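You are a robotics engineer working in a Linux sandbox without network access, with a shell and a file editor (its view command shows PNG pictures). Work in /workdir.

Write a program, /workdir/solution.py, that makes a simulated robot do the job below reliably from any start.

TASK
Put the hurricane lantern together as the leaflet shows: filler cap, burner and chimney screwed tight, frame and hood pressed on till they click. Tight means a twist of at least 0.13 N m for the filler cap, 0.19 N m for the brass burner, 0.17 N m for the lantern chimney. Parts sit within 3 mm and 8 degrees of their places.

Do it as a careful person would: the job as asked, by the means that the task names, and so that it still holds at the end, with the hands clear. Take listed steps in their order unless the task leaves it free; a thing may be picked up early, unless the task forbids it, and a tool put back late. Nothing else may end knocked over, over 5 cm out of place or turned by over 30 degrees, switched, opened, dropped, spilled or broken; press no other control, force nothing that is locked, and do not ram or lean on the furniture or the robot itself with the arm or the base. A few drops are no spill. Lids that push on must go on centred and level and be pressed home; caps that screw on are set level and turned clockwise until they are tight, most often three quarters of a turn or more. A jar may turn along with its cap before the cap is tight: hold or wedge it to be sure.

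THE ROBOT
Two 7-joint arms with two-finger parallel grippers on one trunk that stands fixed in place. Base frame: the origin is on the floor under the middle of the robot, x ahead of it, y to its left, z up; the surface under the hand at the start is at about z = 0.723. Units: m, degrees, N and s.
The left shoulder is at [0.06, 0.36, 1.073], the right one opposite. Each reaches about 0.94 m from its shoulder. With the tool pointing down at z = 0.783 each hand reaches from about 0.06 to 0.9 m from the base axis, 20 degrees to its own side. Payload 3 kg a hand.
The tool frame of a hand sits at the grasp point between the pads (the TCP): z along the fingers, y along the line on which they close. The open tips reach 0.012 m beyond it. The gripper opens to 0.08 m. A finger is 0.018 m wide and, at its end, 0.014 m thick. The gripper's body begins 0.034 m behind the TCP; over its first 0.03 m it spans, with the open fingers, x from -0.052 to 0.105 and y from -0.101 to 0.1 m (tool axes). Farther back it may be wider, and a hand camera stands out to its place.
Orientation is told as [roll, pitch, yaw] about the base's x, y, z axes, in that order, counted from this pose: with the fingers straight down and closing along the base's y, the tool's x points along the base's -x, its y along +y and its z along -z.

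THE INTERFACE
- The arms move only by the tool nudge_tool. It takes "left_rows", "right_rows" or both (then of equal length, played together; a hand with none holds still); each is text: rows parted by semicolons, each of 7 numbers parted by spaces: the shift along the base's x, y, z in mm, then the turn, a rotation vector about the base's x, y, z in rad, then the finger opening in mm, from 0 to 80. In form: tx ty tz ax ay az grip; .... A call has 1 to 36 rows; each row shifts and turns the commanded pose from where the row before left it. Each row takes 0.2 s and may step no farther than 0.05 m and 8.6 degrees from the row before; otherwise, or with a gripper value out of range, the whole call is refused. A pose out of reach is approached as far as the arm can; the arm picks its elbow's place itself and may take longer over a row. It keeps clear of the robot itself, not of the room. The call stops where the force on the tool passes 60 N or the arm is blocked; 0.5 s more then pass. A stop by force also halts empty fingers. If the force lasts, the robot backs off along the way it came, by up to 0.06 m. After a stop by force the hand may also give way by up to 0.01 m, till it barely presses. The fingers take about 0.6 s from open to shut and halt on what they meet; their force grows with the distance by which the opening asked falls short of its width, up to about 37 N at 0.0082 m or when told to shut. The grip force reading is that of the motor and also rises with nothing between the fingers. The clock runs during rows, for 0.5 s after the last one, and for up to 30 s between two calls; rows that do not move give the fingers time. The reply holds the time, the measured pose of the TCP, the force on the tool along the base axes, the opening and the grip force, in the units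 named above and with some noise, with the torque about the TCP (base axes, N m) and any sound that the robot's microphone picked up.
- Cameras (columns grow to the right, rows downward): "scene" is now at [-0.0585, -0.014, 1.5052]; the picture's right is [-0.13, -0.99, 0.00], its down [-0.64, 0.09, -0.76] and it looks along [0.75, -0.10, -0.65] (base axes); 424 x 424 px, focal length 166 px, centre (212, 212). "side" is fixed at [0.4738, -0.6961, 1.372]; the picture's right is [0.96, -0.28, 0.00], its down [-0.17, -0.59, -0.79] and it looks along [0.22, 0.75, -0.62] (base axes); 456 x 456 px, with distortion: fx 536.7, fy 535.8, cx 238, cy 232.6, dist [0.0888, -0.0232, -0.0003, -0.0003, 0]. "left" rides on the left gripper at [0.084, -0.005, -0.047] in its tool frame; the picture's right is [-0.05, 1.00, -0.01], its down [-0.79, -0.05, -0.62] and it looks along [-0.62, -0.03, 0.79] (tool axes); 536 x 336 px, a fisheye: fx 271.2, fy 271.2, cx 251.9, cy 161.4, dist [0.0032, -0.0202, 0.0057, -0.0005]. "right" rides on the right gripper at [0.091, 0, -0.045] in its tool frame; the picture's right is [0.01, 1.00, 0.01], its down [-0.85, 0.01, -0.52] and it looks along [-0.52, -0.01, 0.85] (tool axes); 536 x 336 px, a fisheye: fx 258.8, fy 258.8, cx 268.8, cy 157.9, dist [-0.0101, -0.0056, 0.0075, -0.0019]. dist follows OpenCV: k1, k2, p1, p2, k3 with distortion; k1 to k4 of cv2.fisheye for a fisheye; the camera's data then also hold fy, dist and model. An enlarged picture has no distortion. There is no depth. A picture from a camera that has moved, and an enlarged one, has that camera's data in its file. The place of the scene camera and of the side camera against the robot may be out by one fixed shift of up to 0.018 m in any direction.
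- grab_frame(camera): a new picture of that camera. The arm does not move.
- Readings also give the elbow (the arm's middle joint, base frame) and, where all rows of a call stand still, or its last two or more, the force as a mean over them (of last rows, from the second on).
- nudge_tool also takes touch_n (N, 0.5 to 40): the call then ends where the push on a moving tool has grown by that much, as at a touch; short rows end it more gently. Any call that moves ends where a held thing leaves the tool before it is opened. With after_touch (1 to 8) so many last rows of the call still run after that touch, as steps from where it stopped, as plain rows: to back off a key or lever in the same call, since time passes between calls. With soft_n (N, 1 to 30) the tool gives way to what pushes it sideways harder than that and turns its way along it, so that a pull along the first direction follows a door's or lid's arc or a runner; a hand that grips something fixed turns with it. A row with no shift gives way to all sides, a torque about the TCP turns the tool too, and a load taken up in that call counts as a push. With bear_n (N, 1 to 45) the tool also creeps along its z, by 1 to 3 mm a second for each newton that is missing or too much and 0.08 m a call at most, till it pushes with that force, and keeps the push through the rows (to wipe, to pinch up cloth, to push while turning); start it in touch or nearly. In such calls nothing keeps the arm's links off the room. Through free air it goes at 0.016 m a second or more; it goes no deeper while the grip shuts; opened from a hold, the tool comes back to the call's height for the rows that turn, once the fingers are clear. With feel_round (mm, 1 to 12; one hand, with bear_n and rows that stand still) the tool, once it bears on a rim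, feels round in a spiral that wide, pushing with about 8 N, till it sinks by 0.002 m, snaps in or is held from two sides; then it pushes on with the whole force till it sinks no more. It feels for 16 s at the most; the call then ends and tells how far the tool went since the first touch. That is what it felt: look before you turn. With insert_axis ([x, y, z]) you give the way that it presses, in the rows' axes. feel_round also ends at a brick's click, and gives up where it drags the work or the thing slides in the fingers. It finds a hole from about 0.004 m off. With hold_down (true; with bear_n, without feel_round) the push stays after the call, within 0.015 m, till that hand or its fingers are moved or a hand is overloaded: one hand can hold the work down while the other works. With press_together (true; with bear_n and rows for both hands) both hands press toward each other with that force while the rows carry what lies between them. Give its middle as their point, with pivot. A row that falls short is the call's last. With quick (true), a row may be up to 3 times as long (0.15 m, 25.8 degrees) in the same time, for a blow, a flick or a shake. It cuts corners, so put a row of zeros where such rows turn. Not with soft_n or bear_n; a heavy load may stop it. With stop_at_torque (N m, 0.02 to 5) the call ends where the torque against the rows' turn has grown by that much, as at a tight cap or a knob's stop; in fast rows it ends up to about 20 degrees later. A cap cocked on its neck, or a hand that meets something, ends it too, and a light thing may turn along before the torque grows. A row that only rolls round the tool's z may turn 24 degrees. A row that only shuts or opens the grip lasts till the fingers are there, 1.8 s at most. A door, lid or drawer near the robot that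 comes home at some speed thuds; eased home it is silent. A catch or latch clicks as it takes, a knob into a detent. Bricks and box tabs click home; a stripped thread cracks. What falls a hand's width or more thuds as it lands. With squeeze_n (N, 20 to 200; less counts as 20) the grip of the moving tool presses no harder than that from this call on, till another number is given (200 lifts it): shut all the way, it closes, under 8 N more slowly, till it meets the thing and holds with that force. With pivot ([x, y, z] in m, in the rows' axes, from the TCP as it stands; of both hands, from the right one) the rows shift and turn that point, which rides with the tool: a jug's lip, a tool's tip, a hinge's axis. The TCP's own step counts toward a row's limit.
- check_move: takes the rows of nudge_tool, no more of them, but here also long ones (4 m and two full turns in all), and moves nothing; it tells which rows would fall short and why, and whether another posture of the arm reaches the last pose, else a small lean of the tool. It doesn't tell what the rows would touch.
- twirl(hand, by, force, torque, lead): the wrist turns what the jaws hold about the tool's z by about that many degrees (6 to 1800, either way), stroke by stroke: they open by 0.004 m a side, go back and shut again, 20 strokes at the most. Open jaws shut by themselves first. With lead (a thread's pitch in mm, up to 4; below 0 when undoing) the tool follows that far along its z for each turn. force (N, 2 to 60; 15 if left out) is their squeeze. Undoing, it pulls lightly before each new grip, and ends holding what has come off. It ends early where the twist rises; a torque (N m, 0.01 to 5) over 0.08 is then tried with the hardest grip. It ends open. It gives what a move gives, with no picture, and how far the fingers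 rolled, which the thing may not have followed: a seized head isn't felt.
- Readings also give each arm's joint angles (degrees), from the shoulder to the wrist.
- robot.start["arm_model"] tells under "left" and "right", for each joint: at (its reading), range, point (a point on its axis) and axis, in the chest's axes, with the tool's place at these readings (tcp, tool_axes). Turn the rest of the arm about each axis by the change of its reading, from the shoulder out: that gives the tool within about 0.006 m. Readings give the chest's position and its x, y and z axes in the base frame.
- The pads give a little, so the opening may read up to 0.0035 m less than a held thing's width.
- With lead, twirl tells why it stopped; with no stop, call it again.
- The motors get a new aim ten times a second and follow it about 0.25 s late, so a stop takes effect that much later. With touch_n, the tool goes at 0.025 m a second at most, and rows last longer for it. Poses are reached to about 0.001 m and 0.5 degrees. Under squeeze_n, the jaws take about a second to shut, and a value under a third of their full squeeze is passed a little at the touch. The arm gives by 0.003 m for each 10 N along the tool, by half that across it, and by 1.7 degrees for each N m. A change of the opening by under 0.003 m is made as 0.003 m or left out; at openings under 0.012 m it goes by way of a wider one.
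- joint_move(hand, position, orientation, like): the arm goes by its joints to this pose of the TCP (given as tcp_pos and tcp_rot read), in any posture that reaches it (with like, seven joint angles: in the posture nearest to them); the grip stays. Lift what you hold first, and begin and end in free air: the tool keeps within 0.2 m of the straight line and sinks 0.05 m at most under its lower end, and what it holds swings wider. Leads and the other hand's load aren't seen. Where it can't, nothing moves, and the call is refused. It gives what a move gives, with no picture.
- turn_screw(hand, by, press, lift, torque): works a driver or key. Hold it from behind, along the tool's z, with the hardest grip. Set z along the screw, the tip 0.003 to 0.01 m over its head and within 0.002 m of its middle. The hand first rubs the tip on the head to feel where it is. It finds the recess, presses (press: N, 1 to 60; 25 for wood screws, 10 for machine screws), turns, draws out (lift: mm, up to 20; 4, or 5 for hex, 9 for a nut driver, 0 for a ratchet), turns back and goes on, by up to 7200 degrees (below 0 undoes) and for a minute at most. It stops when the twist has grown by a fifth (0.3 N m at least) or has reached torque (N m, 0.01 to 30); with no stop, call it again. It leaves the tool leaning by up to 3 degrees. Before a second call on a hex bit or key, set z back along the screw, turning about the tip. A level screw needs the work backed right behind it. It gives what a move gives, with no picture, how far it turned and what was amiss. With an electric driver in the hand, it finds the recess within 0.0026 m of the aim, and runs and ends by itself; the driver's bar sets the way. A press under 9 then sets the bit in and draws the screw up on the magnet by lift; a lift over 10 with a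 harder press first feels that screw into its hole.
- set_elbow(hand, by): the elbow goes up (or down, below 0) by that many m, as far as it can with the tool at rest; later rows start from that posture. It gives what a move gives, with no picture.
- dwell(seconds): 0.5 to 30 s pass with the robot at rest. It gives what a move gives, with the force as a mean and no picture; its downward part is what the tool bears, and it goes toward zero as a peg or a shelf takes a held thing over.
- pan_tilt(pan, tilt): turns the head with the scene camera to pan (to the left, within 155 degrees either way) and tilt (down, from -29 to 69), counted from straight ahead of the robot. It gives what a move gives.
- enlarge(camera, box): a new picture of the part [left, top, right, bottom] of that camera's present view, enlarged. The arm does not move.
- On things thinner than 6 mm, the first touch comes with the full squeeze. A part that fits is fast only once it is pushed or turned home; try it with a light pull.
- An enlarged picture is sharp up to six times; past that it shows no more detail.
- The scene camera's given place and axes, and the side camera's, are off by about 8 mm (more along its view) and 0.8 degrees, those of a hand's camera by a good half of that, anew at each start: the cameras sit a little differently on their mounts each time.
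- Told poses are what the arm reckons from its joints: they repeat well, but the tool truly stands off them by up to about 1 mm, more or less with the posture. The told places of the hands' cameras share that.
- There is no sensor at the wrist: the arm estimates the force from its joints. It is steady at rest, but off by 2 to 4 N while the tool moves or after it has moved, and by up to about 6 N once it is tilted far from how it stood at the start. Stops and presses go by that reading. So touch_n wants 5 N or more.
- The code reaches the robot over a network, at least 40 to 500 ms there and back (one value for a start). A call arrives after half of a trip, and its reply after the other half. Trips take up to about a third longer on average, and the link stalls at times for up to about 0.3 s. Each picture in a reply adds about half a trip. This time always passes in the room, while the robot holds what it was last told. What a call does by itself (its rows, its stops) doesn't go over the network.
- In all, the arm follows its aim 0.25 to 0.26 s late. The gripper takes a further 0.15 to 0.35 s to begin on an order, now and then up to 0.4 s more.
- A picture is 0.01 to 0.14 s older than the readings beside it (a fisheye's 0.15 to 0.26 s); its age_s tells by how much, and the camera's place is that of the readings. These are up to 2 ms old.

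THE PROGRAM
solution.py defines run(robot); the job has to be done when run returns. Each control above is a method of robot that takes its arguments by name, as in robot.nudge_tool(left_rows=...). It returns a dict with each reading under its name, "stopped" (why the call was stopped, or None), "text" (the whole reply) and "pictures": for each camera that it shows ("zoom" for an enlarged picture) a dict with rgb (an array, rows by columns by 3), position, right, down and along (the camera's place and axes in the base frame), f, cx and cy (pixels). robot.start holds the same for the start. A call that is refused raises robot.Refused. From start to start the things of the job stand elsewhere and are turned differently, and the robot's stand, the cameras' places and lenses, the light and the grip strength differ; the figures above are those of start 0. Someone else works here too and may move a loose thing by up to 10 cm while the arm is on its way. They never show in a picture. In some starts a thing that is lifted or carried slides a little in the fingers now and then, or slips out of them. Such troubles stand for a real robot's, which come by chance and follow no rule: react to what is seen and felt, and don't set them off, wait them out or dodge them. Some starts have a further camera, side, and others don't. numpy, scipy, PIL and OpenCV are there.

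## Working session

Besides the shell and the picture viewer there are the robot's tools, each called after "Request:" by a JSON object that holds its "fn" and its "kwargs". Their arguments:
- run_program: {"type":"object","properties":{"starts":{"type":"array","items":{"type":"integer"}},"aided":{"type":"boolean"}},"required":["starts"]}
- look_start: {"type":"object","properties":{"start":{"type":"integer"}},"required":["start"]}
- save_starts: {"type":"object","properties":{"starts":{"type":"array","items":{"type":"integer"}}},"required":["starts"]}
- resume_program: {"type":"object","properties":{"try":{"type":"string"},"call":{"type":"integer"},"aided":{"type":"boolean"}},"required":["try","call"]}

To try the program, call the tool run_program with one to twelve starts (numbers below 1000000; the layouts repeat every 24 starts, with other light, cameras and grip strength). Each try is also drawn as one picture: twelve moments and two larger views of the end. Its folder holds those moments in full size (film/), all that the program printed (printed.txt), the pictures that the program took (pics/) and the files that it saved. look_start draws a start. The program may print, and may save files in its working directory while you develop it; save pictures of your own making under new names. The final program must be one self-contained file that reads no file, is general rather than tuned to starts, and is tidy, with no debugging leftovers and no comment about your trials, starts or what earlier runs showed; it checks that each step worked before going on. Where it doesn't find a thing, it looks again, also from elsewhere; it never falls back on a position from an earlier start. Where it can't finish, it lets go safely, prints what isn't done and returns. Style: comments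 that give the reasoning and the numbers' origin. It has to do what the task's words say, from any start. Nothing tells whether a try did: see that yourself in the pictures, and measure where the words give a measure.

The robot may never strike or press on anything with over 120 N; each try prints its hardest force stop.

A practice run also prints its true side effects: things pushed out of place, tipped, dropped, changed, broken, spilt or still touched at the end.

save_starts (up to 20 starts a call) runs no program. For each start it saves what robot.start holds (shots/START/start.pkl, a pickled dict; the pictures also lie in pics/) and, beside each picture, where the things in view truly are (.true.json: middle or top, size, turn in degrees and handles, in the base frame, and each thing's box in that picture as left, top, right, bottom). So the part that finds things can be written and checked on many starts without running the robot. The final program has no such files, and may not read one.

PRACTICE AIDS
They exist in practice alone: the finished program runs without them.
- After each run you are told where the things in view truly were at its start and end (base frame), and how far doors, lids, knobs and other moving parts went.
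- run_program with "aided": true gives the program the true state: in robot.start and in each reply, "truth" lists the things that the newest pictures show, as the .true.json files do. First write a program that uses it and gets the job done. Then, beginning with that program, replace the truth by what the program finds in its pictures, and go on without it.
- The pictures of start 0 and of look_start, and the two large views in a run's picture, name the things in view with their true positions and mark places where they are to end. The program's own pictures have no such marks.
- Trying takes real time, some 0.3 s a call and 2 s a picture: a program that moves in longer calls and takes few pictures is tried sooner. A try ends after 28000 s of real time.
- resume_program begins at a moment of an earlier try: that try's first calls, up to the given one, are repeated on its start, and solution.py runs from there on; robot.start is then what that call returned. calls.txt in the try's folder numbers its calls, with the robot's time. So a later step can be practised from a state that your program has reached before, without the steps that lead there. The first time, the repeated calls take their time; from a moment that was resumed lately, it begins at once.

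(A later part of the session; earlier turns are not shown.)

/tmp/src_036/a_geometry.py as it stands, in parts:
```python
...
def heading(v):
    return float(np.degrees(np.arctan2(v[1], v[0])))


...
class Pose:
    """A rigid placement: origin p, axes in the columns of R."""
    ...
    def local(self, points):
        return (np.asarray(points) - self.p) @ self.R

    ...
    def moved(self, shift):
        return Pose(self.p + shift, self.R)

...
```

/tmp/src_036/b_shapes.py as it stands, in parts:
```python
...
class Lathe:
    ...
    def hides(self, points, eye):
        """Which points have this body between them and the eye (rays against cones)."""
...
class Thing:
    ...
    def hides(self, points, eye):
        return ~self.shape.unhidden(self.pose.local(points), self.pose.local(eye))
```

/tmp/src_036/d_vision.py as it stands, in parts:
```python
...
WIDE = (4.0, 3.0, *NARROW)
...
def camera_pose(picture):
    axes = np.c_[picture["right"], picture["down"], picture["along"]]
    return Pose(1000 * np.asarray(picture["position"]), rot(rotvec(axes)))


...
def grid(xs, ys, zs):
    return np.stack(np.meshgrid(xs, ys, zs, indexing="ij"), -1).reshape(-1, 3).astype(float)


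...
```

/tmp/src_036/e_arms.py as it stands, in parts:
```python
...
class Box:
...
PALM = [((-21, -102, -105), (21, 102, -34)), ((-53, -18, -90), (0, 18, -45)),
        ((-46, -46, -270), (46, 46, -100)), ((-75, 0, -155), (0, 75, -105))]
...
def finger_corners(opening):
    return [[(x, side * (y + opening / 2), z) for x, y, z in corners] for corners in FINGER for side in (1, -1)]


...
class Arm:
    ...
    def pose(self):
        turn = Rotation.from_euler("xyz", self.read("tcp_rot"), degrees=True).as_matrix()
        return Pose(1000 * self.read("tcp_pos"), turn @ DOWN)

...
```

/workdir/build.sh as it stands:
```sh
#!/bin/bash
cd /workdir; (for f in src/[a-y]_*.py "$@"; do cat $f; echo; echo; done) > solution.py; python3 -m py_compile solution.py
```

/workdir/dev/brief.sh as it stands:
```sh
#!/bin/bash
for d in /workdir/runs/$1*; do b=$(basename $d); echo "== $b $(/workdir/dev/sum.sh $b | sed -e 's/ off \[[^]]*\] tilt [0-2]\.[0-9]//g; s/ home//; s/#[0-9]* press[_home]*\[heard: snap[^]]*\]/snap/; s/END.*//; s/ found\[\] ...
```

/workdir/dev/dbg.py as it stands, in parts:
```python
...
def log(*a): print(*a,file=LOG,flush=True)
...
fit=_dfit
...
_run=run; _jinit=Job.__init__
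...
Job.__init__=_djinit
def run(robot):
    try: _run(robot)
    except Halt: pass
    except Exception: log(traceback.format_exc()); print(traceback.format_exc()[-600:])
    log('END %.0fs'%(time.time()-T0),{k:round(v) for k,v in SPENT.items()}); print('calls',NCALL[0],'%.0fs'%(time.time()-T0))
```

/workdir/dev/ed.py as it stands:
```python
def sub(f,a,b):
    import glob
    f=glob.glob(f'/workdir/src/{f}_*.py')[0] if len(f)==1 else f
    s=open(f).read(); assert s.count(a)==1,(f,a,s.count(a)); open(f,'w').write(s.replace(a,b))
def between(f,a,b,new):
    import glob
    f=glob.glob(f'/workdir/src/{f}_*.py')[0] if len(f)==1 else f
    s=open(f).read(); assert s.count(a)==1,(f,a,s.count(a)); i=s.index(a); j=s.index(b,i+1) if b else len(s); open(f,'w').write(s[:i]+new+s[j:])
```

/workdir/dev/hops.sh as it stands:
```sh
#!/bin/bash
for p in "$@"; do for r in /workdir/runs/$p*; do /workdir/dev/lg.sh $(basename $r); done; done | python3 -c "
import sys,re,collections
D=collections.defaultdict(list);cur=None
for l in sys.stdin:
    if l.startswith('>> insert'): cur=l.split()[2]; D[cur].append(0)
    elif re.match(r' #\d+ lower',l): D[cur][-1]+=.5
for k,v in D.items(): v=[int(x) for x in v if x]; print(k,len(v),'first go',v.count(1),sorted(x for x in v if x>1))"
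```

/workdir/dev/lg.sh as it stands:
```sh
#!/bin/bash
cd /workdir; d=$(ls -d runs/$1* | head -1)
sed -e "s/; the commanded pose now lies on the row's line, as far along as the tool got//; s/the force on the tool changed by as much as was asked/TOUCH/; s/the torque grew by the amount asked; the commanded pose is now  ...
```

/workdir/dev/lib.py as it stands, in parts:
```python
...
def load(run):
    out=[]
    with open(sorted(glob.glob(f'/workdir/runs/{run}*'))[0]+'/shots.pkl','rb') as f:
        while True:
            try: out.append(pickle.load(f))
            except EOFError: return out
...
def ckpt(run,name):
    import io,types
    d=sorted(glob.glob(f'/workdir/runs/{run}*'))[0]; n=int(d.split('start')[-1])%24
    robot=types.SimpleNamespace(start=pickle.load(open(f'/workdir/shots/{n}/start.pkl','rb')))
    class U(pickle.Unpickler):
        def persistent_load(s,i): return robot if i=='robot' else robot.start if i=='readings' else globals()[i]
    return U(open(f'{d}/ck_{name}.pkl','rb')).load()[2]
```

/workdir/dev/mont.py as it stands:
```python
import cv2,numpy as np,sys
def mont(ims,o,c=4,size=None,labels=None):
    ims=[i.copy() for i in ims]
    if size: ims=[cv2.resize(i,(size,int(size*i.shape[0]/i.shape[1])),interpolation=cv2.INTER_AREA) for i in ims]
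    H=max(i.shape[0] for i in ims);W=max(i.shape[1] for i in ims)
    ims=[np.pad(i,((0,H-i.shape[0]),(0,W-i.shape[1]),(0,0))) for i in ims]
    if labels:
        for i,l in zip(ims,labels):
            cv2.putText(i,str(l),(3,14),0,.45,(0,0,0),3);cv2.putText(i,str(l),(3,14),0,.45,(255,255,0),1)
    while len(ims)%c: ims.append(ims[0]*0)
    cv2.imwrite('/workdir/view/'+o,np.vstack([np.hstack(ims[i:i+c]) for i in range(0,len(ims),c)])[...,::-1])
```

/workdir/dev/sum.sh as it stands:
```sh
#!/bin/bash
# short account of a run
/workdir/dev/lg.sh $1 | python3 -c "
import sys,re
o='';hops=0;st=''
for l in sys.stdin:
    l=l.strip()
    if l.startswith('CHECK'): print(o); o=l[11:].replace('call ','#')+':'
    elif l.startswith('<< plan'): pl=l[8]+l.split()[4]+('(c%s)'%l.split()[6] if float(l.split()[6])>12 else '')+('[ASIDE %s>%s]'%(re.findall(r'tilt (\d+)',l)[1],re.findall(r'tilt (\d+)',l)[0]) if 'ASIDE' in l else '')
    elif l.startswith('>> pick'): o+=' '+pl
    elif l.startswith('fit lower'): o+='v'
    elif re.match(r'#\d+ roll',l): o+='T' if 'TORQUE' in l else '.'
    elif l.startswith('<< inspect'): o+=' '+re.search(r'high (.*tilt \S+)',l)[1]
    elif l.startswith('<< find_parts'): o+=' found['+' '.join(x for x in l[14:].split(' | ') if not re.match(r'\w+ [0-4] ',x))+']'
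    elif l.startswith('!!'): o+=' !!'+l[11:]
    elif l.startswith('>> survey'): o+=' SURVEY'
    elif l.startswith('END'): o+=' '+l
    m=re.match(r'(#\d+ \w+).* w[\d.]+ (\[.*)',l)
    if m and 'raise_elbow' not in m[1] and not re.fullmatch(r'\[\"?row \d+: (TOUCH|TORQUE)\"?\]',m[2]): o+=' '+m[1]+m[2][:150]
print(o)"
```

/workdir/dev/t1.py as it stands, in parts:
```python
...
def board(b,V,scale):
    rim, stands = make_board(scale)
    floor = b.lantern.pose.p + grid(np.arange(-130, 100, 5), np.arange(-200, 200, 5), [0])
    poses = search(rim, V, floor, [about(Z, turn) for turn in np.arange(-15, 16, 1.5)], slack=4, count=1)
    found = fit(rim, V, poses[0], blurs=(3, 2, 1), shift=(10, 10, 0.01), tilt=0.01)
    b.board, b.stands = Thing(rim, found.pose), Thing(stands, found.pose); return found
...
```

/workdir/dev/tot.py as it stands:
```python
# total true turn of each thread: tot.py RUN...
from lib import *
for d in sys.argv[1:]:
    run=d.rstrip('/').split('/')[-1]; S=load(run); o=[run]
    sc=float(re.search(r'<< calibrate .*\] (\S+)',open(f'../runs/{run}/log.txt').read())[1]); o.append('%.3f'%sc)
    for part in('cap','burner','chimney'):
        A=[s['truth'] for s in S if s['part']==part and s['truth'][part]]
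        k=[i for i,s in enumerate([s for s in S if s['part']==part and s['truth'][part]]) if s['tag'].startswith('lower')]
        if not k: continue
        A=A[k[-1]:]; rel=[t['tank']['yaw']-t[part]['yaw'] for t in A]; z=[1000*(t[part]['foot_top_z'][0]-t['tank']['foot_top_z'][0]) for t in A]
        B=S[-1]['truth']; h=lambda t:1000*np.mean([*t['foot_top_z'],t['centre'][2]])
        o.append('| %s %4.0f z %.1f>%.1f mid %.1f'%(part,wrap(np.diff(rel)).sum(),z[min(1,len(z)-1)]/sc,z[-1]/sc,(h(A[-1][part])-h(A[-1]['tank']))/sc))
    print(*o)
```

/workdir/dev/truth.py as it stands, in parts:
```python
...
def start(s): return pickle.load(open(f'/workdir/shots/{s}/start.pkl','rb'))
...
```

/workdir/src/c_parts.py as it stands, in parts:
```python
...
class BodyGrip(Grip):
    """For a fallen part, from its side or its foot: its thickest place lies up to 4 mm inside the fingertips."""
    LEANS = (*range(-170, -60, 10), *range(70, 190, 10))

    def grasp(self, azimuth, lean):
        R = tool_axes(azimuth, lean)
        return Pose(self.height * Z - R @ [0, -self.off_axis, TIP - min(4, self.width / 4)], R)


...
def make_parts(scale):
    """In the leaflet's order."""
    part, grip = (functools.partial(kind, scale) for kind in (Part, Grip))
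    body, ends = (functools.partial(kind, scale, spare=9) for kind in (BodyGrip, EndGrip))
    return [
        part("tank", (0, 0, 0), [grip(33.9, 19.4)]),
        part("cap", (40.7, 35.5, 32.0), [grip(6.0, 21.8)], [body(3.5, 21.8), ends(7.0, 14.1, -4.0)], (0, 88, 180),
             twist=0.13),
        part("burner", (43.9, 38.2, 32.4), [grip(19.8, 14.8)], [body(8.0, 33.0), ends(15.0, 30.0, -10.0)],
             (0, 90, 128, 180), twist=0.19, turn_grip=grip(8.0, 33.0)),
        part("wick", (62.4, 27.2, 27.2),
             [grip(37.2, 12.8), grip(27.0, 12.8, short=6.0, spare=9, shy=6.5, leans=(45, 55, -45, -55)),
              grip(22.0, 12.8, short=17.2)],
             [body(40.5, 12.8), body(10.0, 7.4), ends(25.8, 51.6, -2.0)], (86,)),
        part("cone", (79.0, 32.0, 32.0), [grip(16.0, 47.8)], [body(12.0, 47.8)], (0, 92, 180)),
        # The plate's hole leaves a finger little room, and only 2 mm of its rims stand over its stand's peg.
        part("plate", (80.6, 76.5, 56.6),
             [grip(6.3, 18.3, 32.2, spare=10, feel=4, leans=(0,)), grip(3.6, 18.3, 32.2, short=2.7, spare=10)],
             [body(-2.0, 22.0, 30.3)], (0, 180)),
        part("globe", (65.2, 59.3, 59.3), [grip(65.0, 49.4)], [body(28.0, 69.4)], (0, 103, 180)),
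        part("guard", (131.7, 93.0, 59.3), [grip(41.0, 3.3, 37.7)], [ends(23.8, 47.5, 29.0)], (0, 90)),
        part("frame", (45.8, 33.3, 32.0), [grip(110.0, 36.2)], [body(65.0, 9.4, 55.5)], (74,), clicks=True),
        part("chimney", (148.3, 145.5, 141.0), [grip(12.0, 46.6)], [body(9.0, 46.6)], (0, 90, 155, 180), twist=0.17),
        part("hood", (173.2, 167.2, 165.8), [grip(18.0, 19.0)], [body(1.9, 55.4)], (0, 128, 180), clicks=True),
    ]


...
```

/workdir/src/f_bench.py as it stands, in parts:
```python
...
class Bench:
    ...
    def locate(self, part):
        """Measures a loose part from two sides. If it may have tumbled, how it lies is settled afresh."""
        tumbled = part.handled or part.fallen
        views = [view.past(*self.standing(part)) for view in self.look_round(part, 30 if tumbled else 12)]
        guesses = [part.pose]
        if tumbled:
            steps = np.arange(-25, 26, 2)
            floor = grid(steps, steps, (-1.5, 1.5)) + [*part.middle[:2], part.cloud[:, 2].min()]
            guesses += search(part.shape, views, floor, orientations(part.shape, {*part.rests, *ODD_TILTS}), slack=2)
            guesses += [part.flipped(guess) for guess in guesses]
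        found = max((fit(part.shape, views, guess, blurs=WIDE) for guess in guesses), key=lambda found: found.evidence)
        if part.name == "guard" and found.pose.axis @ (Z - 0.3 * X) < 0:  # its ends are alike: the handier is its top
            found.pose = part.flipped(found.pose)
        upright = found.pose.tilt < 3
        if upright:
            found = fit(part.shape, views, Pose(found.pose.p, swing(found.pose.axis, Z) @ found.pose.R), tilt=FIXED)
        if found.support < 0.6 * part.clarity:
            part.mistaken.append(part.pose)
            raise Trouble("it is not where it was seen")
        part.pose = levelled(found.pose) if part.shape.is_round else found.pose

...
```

```bash
cd /workdir && dev/brief.sh 036 330; dev/hops.sh 036; cd dev; python3 tot.py ../runs/036*
```

```text
== 036_start72 
== 036_start74 
== 036_start76 
== 036_start77 
== 036_start78 
== 036_start81 
== 036_start82 
== 036_start83 
== 036_start85 
== 036_start92 
cap 10 first go 10 []
burner 10 first go 7 [3, 3, 3]
wick 10 first go 9 [3]
cone 10 first go 10 []
plate 10 first go 10 []
globe 10 first go 9 [2]
guard 10 first go 10 []
frame 10 first go 10 []
chimney 10 first go 9 [3]
hood 10 first go 10 []
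036_start72 0.981 | cap  710 z 36.7>32.6 mid 16.3 | burner  928 z 37.7>32.6 mid 24.5 | chimney 1019 z 145.8>141.7 mid 133.9
036_start74 1.046 | cap  873 z 37.3>32.5 mid 16.2 | burner 1019 z 38.2>32.5 mid 24.2 | chimney  933 z 146.2>141.5 mid 134.1
036_start76 0.989 | cap  630 z 35.4>32.4 mid 16.2 | burner 1268 z 38.4>32.4 mid 24.3 | chimney  975 z 145.7>141.6 mid 134.5
036_start77 0.976 | cap  608 z 34.8>31.8 mid 16.1 | burner 1076 z 36.9>31.8 mid 24.2 | chimney  907 z 145.5>141.4 mid 134.2
036_start78 0.988 | cap  857 z 36.4>32.4 mid 16.2 | burner 1102 z 37.4>32.4 mid 24.3 | chimney  900 z 145.7>141.7 mid 134.6
036_start81 0.973 | cap  705 z 37.0>32.9 mid 16.4 | burner  969 z 38.0>32.9 mid 24.7 | chimney 1048 z 146.9>141.8 mid 134.6
036_start82 0.973 | cap  770 z 37.0>32.9 mid 16.8 | burner 1105 z 38.0>32.9 mid 24.3 | chimney  990 z 147.0>141.8 mid 134.3
036_start83 0.977 | cap  694 z 35.8>32.8 mid 16.4 | burner  961 z 37.9>32.8 mid 24.6 | chimney  853 z 145.4>141.3 mid 134.1
036_start85 1.036 | cap  749 z 35.7>32.8 mid 16.4 | burner 1061 z 37.7>32.8 mid 24.5 | chimney  932 z 145.8>141.9 mid 134.2
036_start92 0.996 | cap  681 z 35.2>32.1 mid 16.4 | burner 1084 z 38.2>32.1 mid 24.4 | chimney  831 z 145.6>141.6 mid 134.2Traceback (most recent call last):
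  File "<string>", line 8, in <module>
    elif l.startswith('>> pick'): o+=' '+pl
                                         ^^
NameError: name 'pl' is not defined. Did you mean: 'l'?
Traceback (most recent call last):
  File "<string>", line 8, in <module>
    elif l.startswith('>> pick'): o+=' '+pl
                                         ^^
NameError: name 'pl' is not defined. Did you mean: 'l'?
Traceback (most recent call last):
  File "<string>", line 8, in <module>
    elif l.startswith('>> pick'): o+=' '+pl
                                         ^^
NameError: name 'pl' is not defined. Did you mean: 'l'?
Traceback (most recent call last):
  File "<string>", line 8, in <module>
    elif l.startswith('>> pick'): o+=' '+pl
                                         ^^
NameError: name 'pl' is not defined. Did you mean: 'l'?
Traceback (most recent call last):
  File "<string>", line 8, in <module>
    elif l.startswith('>> pick'): o+=' '+pl
                                         ^^
NameError: name 'pl' is not defined. Did you mean: 'l'?
Traceback (most recent call last):
  File "<string>", line 8, in <module>
    elif l.startswith('>> pick'): o+=' '+pl
                                         ^^
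NameError: name 'pl' is not defined. Did you mean: 'l'?
Traceback (most recent call last):
  File "<string>", line 8, in <module>
    elif l.startswith('>> pick'): o+=' '+pl
                                         ^^
NameError: name 'pl' is not defined. Did you mean: 'l'?
Traceback (most recent call last):
  File "<string>", line 8, in <module>
    elif l.startswith('>> pick'): o+=' '+pl
                                         ^^
NameError: name 'pl' is not defined. Did you mean: 'l'?
Traceback (most recent call last):
  File "<string>", line 8, in <module>
    elif l.startswith('>> pick'): o+=' '+pl
                                         ^^
NameError: name 'pl' is not defined. Did you mean: 'l'?
Traceback (most recent call last):
  File "<string>", line 8, in <module>
    elif l.startswith('>> pick'): o+=' '+pl
                                         ^^
NameError: name 'pl' is not defined. Did you mean: 'l'?
```

```bash
cd /workdir && dev/lg.sh 036_start78 | awk '/CHECK.* globe/,/CHECK.* chimney/' | grep -E 'plan|pick|TROUBLE|CHECK|<< find|<< insp' | cut -c1-170 | head -50; cat dev/t11.py; cd dev; python3 t11.py 036_start78 frame
```

```text
CHECKPOINT globe call 398
>> pick globe (1226s)
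<< plan right lean 10 cost 1.2 w49 from tilt 7 T:globe [794, -56, 762] y-42 t0 z[726, 798]
 fit pick globe [796.8 -54. 725.8] d [0.1 0.5 -0.3] tilt 7.1 sup 0.29 err[-0.9 -0.5 -3.6] t0
 #410 pick t855/1.0 r [789.8 -58.6 822.1] [3.6 -16. 3.2] F[-2.6 -0.8 -0.1] Mz0.02 w64.0 
 #411 pick t856/2.3 r [790.3 -59. 816.2] [3.5 -16. 3.2] F[-1.4 -1.4 1.7] Mz0.11 w64.0 ["row 4: TOUCH"]
!! TROUBLE pick the fingers met something on the way down to it T:globe [794, -56, 762] y-42 t0 z[726, 798]
<< inspect plate high home off [-0.5 -0.6 -0.1] tilt 0.2 T:tank [762, 66, 749] y-79 t0 z[726, 772] | T:plate [761, 65, 787] y151 t0 z[783, 791]
<< find_parts globe 1 t0/0 | guard 3 t2/0 | frame none | chimney 1 t0/0 | hood 1 t0/0
>> pick globe (1329s)
<< plan right lean 20 cost 0.7 w49 from tilt 0 T:globe [794, -56, 762] y-42 t0 z[726, 798]
 fit pick globe [794. -55.9 725.7] d [0. 0.4 0.1] tilt 0.1 sup 0.43 err[-0. 0. -0.3] t0
 #447 pick t945/0.8 r [795. -55.3 819.1] [-0.2 -20.1 15.1] F[-1. -0.4 -0.1] Mz0.02 w64.0 
 #448 pick t947/0.9 r [795. -55.3 804.] [-0.2 -20. 15.1] F[-1.3 -0.2 0.] Mz0.14 w64.0 
 #449 pick t949/2.5 {squeeze_n: 20} r [794.8 -55.5 804.4] [0.2 -20.2 15.] F[-0.8 -0.2 0.3] Mz0.11 w48.8 
 #450 pick t951/2.4 r [794.9 -56. 824.] [0.2 -20.2 15.] F[-1.2 -0.3 -1.8] Mz-0.04 w48.8 
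<< inspect globe high home off [0.1 0.9 0.1] tilt 1.3 T:tank [762, 66, 749] y-79 t0 z[726, 772] | T:globe [761, 67, 821] y-31 t0 z[785, 857]
CHECKPOINT guard call 463
>> pick guard (1378s)
<< plan right lean 10 cost 0.4 w3 from tilt 0 T:guard [844, -225, 750] y150 t0 z[725, 774]
 fit pick guard [843.7 -225.5 725.8] d [-0.1 -0.1 0.6] tilt 0.3 sup 0.55 err[-0.4 -0.6 0.6] t0
 #470 pick t986/1.1 r [834.5 -188.7 793.4] [-0.1 -10.3 15.4] F[-0.8 -1.1 -0.7] Mz0.1 w19.8 
 #471 pick t988/1.3 r [834.5 -188.8 779.] [-0.1 -10.3 15.4] F[-0.6 -0.2 -0.5] Mz0.0 w19.8 
 #472 pick t989/3.1 r [834.5 -188.7 779.3] [-0.3 -10.4 15.4] F[-0.3 -0.1 0.3] Mz0.0 w3.3 
 #473 pick t991/4.1 r [834.4 -189. 799.2] [-0.1 -10.3 15.4] F[0.5 -0.5 -1.2] Mz-0.02 w3.2 
<< inspect guard high home off [1.6 -0.6 -0.4] tilt 0.1 T:tank [762, 66, 749] y-79 t0 z[726, 772] | T:guard [763, 65, 809] y-163 t0 z[784, 833]
CHECKPOINT frame call 486
<< inspect guard high home off [1.7 -0.5 -0.4] tilt 0.1 T:tank [762, 66, 749] y-79 t0 z[726, 772] | T:guard [763, 65, 809] y-163 t0 z[784, 833]
<< find_parts frame none | chimney 1 t0/0 | hood 0 t0/0
<< inspect guard high home off [1.7 -0.6 -0.2] tilt 0.2 T:tank [762, 66, 749] y-79 t0 z[726, 772] | T:guard [763, 65, 809] y-163 t0 z[784, 833]
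<< find_parts frame 1 t180/180 | chimney 1 t0/0 | hood 0 t0/0
>> pick frame (1626s)
<< plan right lean 110 cost 21.7 w9 ASIDE [827. -210. 755.] tilt 90 from tilt 180 T:frame [809, -81, 784] y54 t180 z[726, 841]
 fit pick frame [809.6 -80.8 840.8] d [0.2 0.2 0.5] tilt 179.8 yaw -126.3 sup 0.72 err[0.7 0.4 -0.2] t180
 #555 pick t1199/1.0 r [768.8 -118.9 862.] [-0.4 69.8 143.3] F[0.3 1. -2.6] Mz0.08 w18.4 
 #556 pick t1205/8.8 r [769. -118.7 780.2] [-0.4 69.8 143.3] F[0.7 1.9 -2.3] Mz-0.09 w18.4 
 #557 pick t1206/1.5 r [768.9 -118.6 780.3] [-0.4 69.8 143.3] F[0.7 1.9 -2.2] Mz-0.09 w0.0 
!! TROUBLE pick it is not in the fingers as it should be T:frame [804, -87, 784] y91 t180 z[726, 841]
<< inspect guard high home off [1.7 -0.6 -0.3] tilt 0.1 T:tank [762, 66, 749] y-79 t0 z[726, 772] | T:guard [763, 65, 809] y-163 t0 z[784, 833]
<< find_parts frame 2 t176/180 | chimney 1 t0/0 | hood 1 t0/0
<< inspect frame high missing off [42.9 -147. 82.] tilt 176.3 T:tank [762, 66, 749] y-79 t0 z[726, 772] | T:frame [804, -87, 784] y91 t180 z[726, 841]
!! TROUBLE locate it is not where it was seen T:frame [804, -87, 784] y91 t180 z[726, 841]
<< inspect guard high home off [1.6 -0.6 -0.3] tilt 0.1 T:tank [762, 66, 749] y-79 t0 z[726, 772] | T:guard [763, 65, 809] y-163 t0 z[784, 833]
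<< find_parts frame 1 t180/180 | chimney 1 t0/0 | hood 0 t0/0
<< inspect frame high missing off [42.8 -153.3 81.8] tilt 179.8 T:tank [762, 66, 749] y-79 t0 z[726, 772] | T:frame [804, -87, 784] y91 t180 z[726, 841]
>> pick frame (1967s)
<< plan right lean 130 cost 25.3 w9 ASIDE [826. -208. 782.] tilt 105 from tilt 180 T:frame [804, -87, 784] y91 t180 z[726, 841]
 fit pick frame [804.1 -86.4 840.9] d [0.4 0.5 0.] tilt 179.9 yaw -89.3 sup 0.56 err[0.2 0.7 -0.1] t180
 #663 pick t1530/0.8 r [798. -141.4 862.9] [0.2 50. -179.4] F[0.3 -0.5 -2.2] Mz0.12 w18.3 
 #664 pick t1536/8.1 r [798.3 -141.3 783.4] [0.2 50. -179.] F[-0.4 0.1 -0.4] Mz-0.05 w18.3 
# when did a part move: RUN NAME
from lib import *
S=load(sys.argv[1]); last=None
for s in S:
    t=s['truth'][sys.argv[2]]
    if t and (last is None or np.linalg.norm(np.array(t['centre'])-last)>.02): last=np.array(t['centre']); print(s['call'],s['part'],s['tag'],last*1000,t['tilt'])
4 cap scan/set_up/persist [ 717. -137.  784.] 0
405 globe look_from/look_round/locate [ 821. -113.  786.] 172
476 guard check_hold/lower/insert [809. -81. 784.] 180
667 frame check_hold/pick/put_aside [802. -87. 803.] 180
674 frame look_from/look_round/locate [ 819. -183.  745.] 75
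683 frame check_hold/pick/put_on [ 820. -183.  765.] 75
685 frame check_hold/lower/insert [762.  65. 842.] 1
693 frame look_from/look_round/measure_lantern [760.  67. 819.] 3
```

```bash
cd /workdir && dev/lg.sh 036_start78 | grep -m1 '<< find'; dev/lg.sh 036_start78 | awk '/#39[0-9] /,/#410 /' | cut -c1-170 | head -40; cd dev; python3 - <<'E'
from lib import *
j=ckpt('036_start78','globe')
for p in j.loose: print(p.name,p.pose and (p.pose.p,p.pose.tilt,heading(p.pose.R[:,0])))
for s in load('036_start78'):
    t=s['truth']['frame']; g=s['truth']['globe']
    if 380<s['call']<440 or s['call']<60 and s['call']%5==0: print(s['call'],s['cam'][0],t and (t['centre'],t['tilt'],t['yaw']),g and g['centre'],end=' | ')
E
```

```text
<< find_parts cap 1 t1/0 | burner 1 t1/0 | wick 1 t0/0 | cone 1 t0/0 | plate 1 t0/0 | globe 1 t0/0 | guard 2 t2/0 | frame 1 t0/0 | chimney 1 t0/0 | hood 1 t0/0
 #390 lower t808/1.7 l [771.6 95.7 827.4] [0. 0.3 -18.5] F[1.1 -0.3 -1.3] Mz-0.07 w18.0 
 #391 lower t810/1.9 l [771.4 95.4 820.1] [0. 0.3 -18.5] F[-0.1 1.1 0.2] Mz-0.07 w17.9 
 #392 ease t812/2.0 l [771.7 95.3 819.4] [0. 0.3 -18.5] F[1.2 0.3 0.] Mz-0.09 w27.9 
 #393 release t814/1.2 l [771.6 95.2 844.5] [0. 0.3 -18.5] F[1.1 -1.2 -0.2] Mz-0.1 w27.9 
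>> inspect plate (1193s)
 #394 travel t817/1.8 l [755.9 72.9 903.8] [0.1 0.1 -47.5] F[-0.1 0. -1.] Mz-0.13 w80.0 
 #396 travel t820/2.0 l [752.7 66.5 904.1] [-0.1 0. 2.1] F[0.5 -0.5 -1.3] Mz-0.08 w80.0 
 fit measure_lantern ? [761. 65.9 726.7] d [-0.1 0.1 0.1] tilt 0.0 sup 0.75 
 fit measure_lantern tank [761.3 65.8 726.3] d [0.3 -0.1 -0.3] tilt 0.0 yaw -78.8 sup 0.55 err[-0.7 -0.2 0.3] t0
 fit inspect plate [760.8 65.3 782.4] d [-0.6 -0.5 0.2] tilt 0.3 sup 0.54 err[-0.3 0.3 -0.8] t0
 fit inspect plate [760.8 65.3 782.4] d [-0.6 -0.5 -4.8] tilt 0.3 sup 0.54 err[-0.3 0.3 -0.8] t0
 fit inspect plate [760.8 65.3 782.4] d [-0.6 -0.5 -11.8] tilt 0.3 sup 0.54 err[-0.3 0.3 -0.8] t0
<< inspect plate high home off [-0.6 -0.5 0.2] tilt 0.3 T:tank [762, 66, 749] y-79 t0 z[726, 772] | T:plate [761, 65, 787] y151 t0 z[783, 791]
 #398 assemble t824/1.7 {seconds: 0.5} 
CHECKPOINT globe call 398
 #399 travel t830/3.6 l [450.5 420.6 1011.9] [-0.4 0.1 0.4] F[1.3 -1.3 -1.7] Mz-0.08 w80.0 
 #400 travel t836/3.7 r [731. 67.6 896.4] [-0.2 -10.1 6.3] F[-1. -1.5 -0.7] Mz0.1 w80.0 
 #402 travel t840/1.9 r [741.8 43.8 897.1] [0. -10. 56.5] F[-0.6 0.1 1.1] Mz0.05 w80.0 
 fit measure_lantern ? [761.2 65.5 725.9] d [-0.1 -0.3 -0.4] tilt 0.0 sup 0.76 
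 fit measure_lantern tank [761.4 65.9 726.2] d [0.2 0.4 0.3] tilt 0.0 yaw -79.1 sup 0.57 err[-0.6 -0.1 0.2] t0
>> locate globe (1215s)
 #404 travel t845/4.6 r [775.1 -66.3 878.4] [0. -10.4 -3.4] F[-0.1 0.1 0.] Mz0.06 w80.0 
 #406 travel t849/3.9 r [778.8 -81.7 877.8] [0. -10.2 46.3] F[-0.6 0.4 0.4] Mz0.04 w80.0 
 fit locate globe [796.7 -54.5 726.1] d [2.7 16.6 0.1] tilt 7.1 sup 0.27 err[-1. -1. -3.4] t0
>> pick globe (1226s)
<< plan right lean 10 cost 1.2 w49 from tilt 7 T:globe [794, -56, 762] y-42 t0 z[726, 798]
 #408 travel t853/2.3 r [788.9 -58.6 821.9] [3.6 -16. 3.7] F[-2. -0.8 -0.2] Mz0.13 w64.0 
 fit pick globe [796.8 -54. 725.8] d [0.1 0.5 -0.3] tilt 7.1 sup 0.29 err[-0.9 -0.5 -3.6] t0
 #410 pick t855/1.0 r [789.8 -58.6 822.1] [3.6 -16. 3.2] F[-2.6 -0.8 -0.1] Mz0.02 w64.0 
globe (array([794.03, -71.05, 725.96]), 0.29813118479979384, -0.0001873590093445982)
guard (array([ 841.76, -226.56,  725.91]), 1.9097590914844453, -0.001500224865657536)
frame (array([ 716.74, -137.91,  726.01]), 0.42276313560580553, 131.1234190858316)
chimney (array([905.37, 252.72, 725.66]), 0.46483897144077946, -0.0007791120337178339)
hood (array([670.27, 155.43, 725.6 ]), 0.3469467029653628, -0.00041364660492916106)
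5 l ([0.717, -0.137, 0.784], 0, -49.0) [0.794, -0.07, 0.762] | 10 l ([0.717, -0.137, 0.784], 0, -49.0) [0.794, -0.07, 0.762] | 15 r ([0.717, -0.137, 0.784], 0, -49.0) [0.794, -0.07, 0.762] | 20 r ([0.717, -0.137, 0.784], 0, -49.0) [0.794, -0.07, 0.762] | 30 l ([0.717, -0.137, 0.784], 0, -49.0) [0.794, -0.07, 0.762] | 40 r ([0.717, -0.137, 0.784], 0, -49.0) [0.794, -0.07, 0.762] | 50 l ([0.717, -0.137, 0.784], 0, -49.0) [0.794, -0.07, 0.762] | 55 l ([0.717, -0.137, 0.784], 0, -49.0) [0.794, -0.07, 0.762] | 386 l ([0.716, -0.137, 0.784], 0, -49.0) [0.793, -0.07, 0.762] | 388 l ([0.716, -0.137, 0.784], 0, -49.0) [0.793, -0.07, 0.762] | 389 l ([0.716, -0.137, 0.784], 0, -49.0) [0.793, -0.07, 0.762] | 395 l ([0.716, -0.137, 0.784], 0, -49.0) [0.793, -0.07, 0.762] | 397 l ([0.716, -0.137, 0.784], 0, -49.0) [0.793, -0.07, 0.762] | 401 r ([0.716, -0.137, 0.784], 0, -49.0) [0.793, -0.07, 0.762] | 403 r ([0.716, -0.137, 0.784], 0, -49.0) [0.793, -0.07, 0.762] | 405 r ([0.821, -0.113, 0.786], 172, 42.0) [0.794, -0.056, 0.762] | 407 r ([0.807, -0.121, 0.784], 180, 40.0) [0.794, -0.056, 0.762] | 409 r ([0.807, -0.121, 0.784], 180, 40.0) [0.794, -0.056, 0.762] | 416 l ([0.808, -0.121, 0.784], 180, 39.0) [0.794, -0.056, 0.762] | 417 l ([0.808, -0.121, 0.784], 180, 39.0) [0.794, -0.056, 0.762] | 418 l ([0.808, -0.121, 0.784], 180, 39.0) [0.794, -0.056, 0.762] | 419 l ([0.808, -0.121, 0.784], 180, 39.0) [0.794, -0.056, 0.762] | 421 l ([0.808, -0.121, 0.784], 180, 39.0) [0.794, -0.056, 0.762] | 422 l ([0.808, -0.121, 0.784], 180, 39.0) [0.794, -0.056, 0.762] | 423 l ([0.808, -0.121, 0.784], 180, 39.0) [0.794, -0.056, 0.762] | 424 l ([0.808, -0.121, 0.784], 180, 39.0) [0.794, -0.056, 0.762] | 427 r ([0.808, -0.121, 0.784], 180, 39.0) [0.794, -0.056, 0.762] | 428 r ([0.808, -0.121, 0.784],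 180, 39.0) [0.794, -0.056, 0.762] | 429 r ([0.808, -0.121, 0.784], 180, 39.0) [0.794, -0.056, 0.762] | 430 r ([0.808, -0.121, 0.784], 180, 39.0) [0.794, -0.056, 0.762] | 432 r ([0.808, -0.121, 0.784], 180, 39.0) [0.794, -0.056, 0.762] | 433 r ([0.808, -0.121, 0.784], 180, 39.0) [0.794, -0.056, 0.762] | 434 r ([0.808, -0.121, 0.784], 180, 39.0) [0.794, -0.056, 0.762] | 435 r ([0.808, -0.121, 0.784], 180, 39.0) [0.794, -0.056, 0.762] | 437 r ([0.808, -0.121, 0.784], 180, 39.0) [0.794, -0.056, 0.762] | 439 r ([0.808, -0.121, 0.784], 180, 39.0) [0.794, -0.056, 0.762] | 
```

```bash
cd /workdir; cat runs/03[1-6]*/log.txt runs/027*/log.txt | grep -o "heard: [a-z ]*" | sort | uniq -c; cd dev; python3 - <<'E'
from lib import *
ims=[];lab=[]
for r in (72,74,76,77,78,81,82,83,85,92):
    S=load('036_start%d'%r); j=ckpt('036_start%d'%r,'wick'); best=None
    c=j.board.pose([215,0,95])
    for s in S:
        q=camera_pose(s).local(c); im=None
        if q[2]>0:
            uv=s['f']*q[:2]/q[2]; half=s['f']*130/q[2]; W=2*s['cx']
            sc=min(W/2-abs(uv).max()-half,0)+half*.3
            if best is None or sc>best[0]: best=(sc,s)
    ims.append(cv2.imdecode(best[1]['png'],1)[::-1,::-1]); lab.append(r)
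mont(ims,'a.png',5,size=340,labels=lab)
E
```

```text
     63 heard: snap
     22 heard: thud
```

View /workdir/view/a.png

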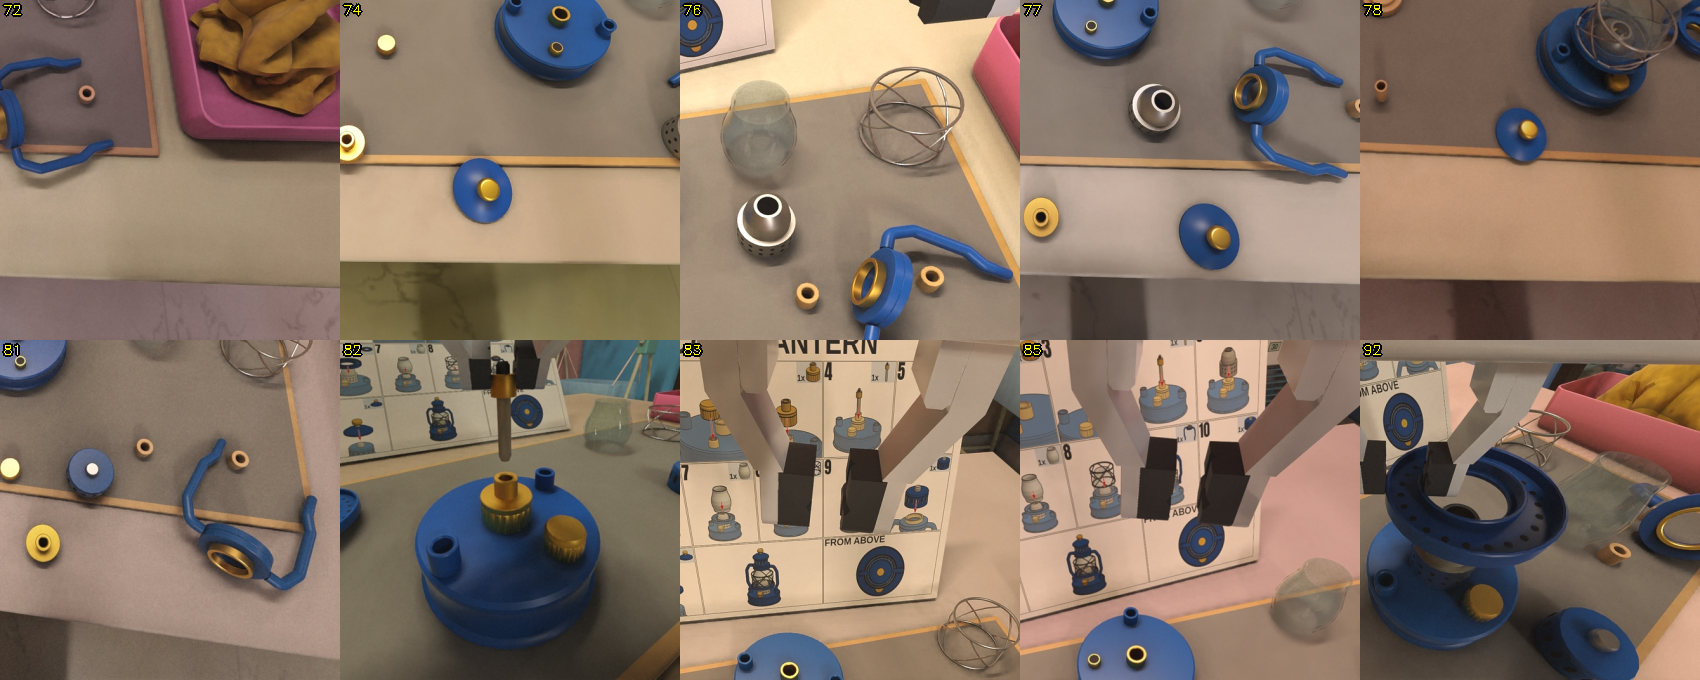

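```bash
cd /workdir/dev; python3 - <<'E'
from lib import *
import os,json
ims=[];lab=[]
for d in sorted(glob.glob('/workdir/runs/03[156]*')):
    r=os.path.basename(d); S=load(r)
    try: j=ckpt(r,'burner')
    except Exception as e: continue
    best=None; c=j.board.pose(grid([255],np.linspace(-10,110,7),[110,135,160]))
    for s in S:
        cam=camera_pose(s); q=cam.local(c)
        if q[:,2].min()<30: continue
        uv=s['f']*q[:,:2]/q[:,2:]; ok=(abs(uv)<s['cx']).all(1)
        if ok.mean()<.5: continue
        for b in finger_corners(s['width'])+PALM[:1]: ok&=~Box(Pose(*s['tool']),*b).hides(c,cam.p)
        sc=ok.mean()+s['f']/q[:,2].mean()/20
        if best is None or sc>best[0]: best=(sc,s)
    if not best or best[0]<.75: continue
    s=best[1]; u,v=np.meshgrid(np.linspace(170,-130,420),np.linspace(190,50,200)); P=j.board.pose(np.dstack([215+.3*v,u,v])); q=camera_pose(s).local(P)
    m=np.float32(s['f']*q[...,:2]/np.maximum(q[...,2:],1)+[s['cx'],s['cy']])
    ims.append(cv2.remap(cv2.imdecode(s['png'],1),m,None,cv2.INTER_LINEAR)); lab.append(r[9:])
print(len(ims)); mont(ims[:16],'a.png',4,labels=lab)
E
```

```text
27
```

View /workdir/view/a.png

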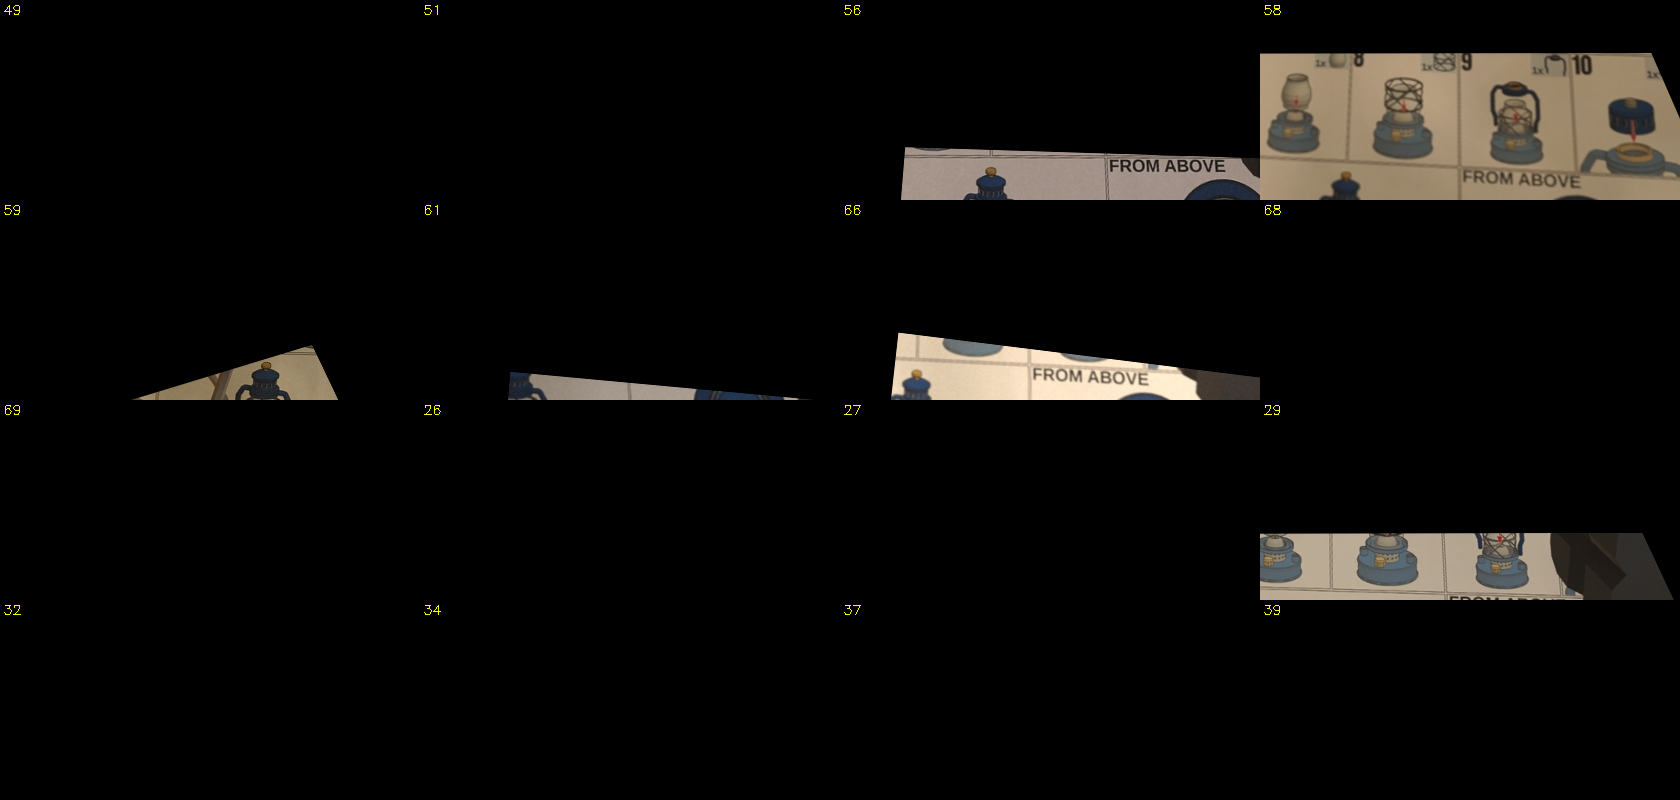

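```bash
cd /workdir/dev && python3 - <<'E'
from ed import *
sub('c','''its thickest place lies up to 4 mm inside the fingertips."""''','''its thickest place lies 6 mm inside the fingertips."""''')
sub('c','TIP - min(4, self.width / 4)]','TIP - 6 + self.shy]')
sub('c','body(3.5, 21.8)','body(3.5, 21.8, shy=2)')
sub('c','body(40.5, 12.8), body(10.0, 7.4)','body(40.5, 12.8, shy=2.8), body(10.0, 7.4, shy=4.1)')
sub('c','body(28.0, 69.4)','body(28.0, 69.4, shy=2)')
sub('c','body(-2.0, 22.0, 30.3)','body(-2.0, 22.0, 30.3, shy=2)')
sub('c','''[grip(110.0, 36.2)], [body(65.0, 9.4, 55.5)], (74,), clicks=True),''','''[grip(110.0, 36.2)],
             [body(65.0, 9.4, 55.5, leans=(80, 95, 110, 125, -80, -95, -110, -125))], (74, 180), clicks=True),''')
sub('c','''ends(7.0, 14.1, -4.0)], (0, 88, 180),
             twist=0.13),''','''ends(7.0, 14.1, -4.0)],
             (0, 88, 180), twist=0.13),''')
sub('f','''        found = max((fit(part.shape, views, guess, blurs=WIDE) for guess in guesses), key=lambda found: found.evidence)
''','''        fits = [fit(part.shape, views, guess, blurs=WIDE) for guess in guesses]
        # If it has only been nudged, a fit tends to lean toward it, and does better from there.
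        fits.append(fit(part.shape, views, part.pose.moved(fits[0].pose(part.shape.middle) - part.middle), blurs=WIDE))
        found = max(fits, key=lambda found: found.evidence)
''')
sub('dbg.py','''def run(robot):
    try: _run(robot)''','''def run(robot):
    if not RESUME:
        z=robot.start['pictures']['scene']; q=camera_pose(z).local([1010,50,850]); u,v=z['f']*q[:2]/q[2]+[z['cx'],z['cy']]; NCALL[0]+=1
        try: cv2.imwrite('leaflet.png',robot.enlarge(camera='scene',box=[int(u-36),int(v-36),int(u+36),int(v+36)])['pictures']['zoom']['rgb'][...,::-1])
        except Exception as e: log('leaflet',e)
    try: _run(robot)''')
E
cat sum.sh; cd ..; ./build.sh dev/dbg.py
```

```text
#!/bin/bash
# short account of a run
/workdir/dev/lg.sh $1 | python3 -c "
import sys,re
o='';hops=0;st=''
for l in sys.stdin:
    l=l.strip()
    if l.startswith('CHECK'): print(o); o=l[11:].replace('call ','#')+':'
    elif l.startswith('<< plan'): pl=l[8]+l.split()[4]+('(c%s)'%l.split()[6] if float(l.split()[6])>12 else '')+('[ASIDE %s>%s]'%(re.findall(r'tilt (\d+)',l)[1],re.findall(r'tilt (\d+)',l)[0]) if 'ASIDE' in l else '')
    elif l.startswith('>> pick'): o+=' '+pl
    elif l.startswith('fit lower'): o+='v'
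    elif re.match(r'#\d+ roll',l): o+='T' if 'TORQUE' in l else '.'
    elif l.startswith('<< inspect'): o+=' '+re.search(r'high (.*tilt \S+)',l)[1]
    elif l.startswith('<< find_parts'): o+=' found['+' '.join(x for x in l[14:].split(' | ') if not re.match(r'\w+ [0-4] ',x))+']'
    elif l.startswith('!!'): o+=' !!'+l[11:]
    elif l.startswith('>> survey'): o+=' SURVEY'
    elif l.startswith('END'): o+=' '+l
    m=re.match(r'(#\d+ \w+).* w[\d.]+ (\[.*)',l)
    if m and 'raise_elbow' not in m[1] and not re.fullmatch(r'\[\"?row \d+: (TOUCH|TORQUE)\"?\]',m[2]): o+=' '+m[1]+m[2][:150]
print(o)"
```

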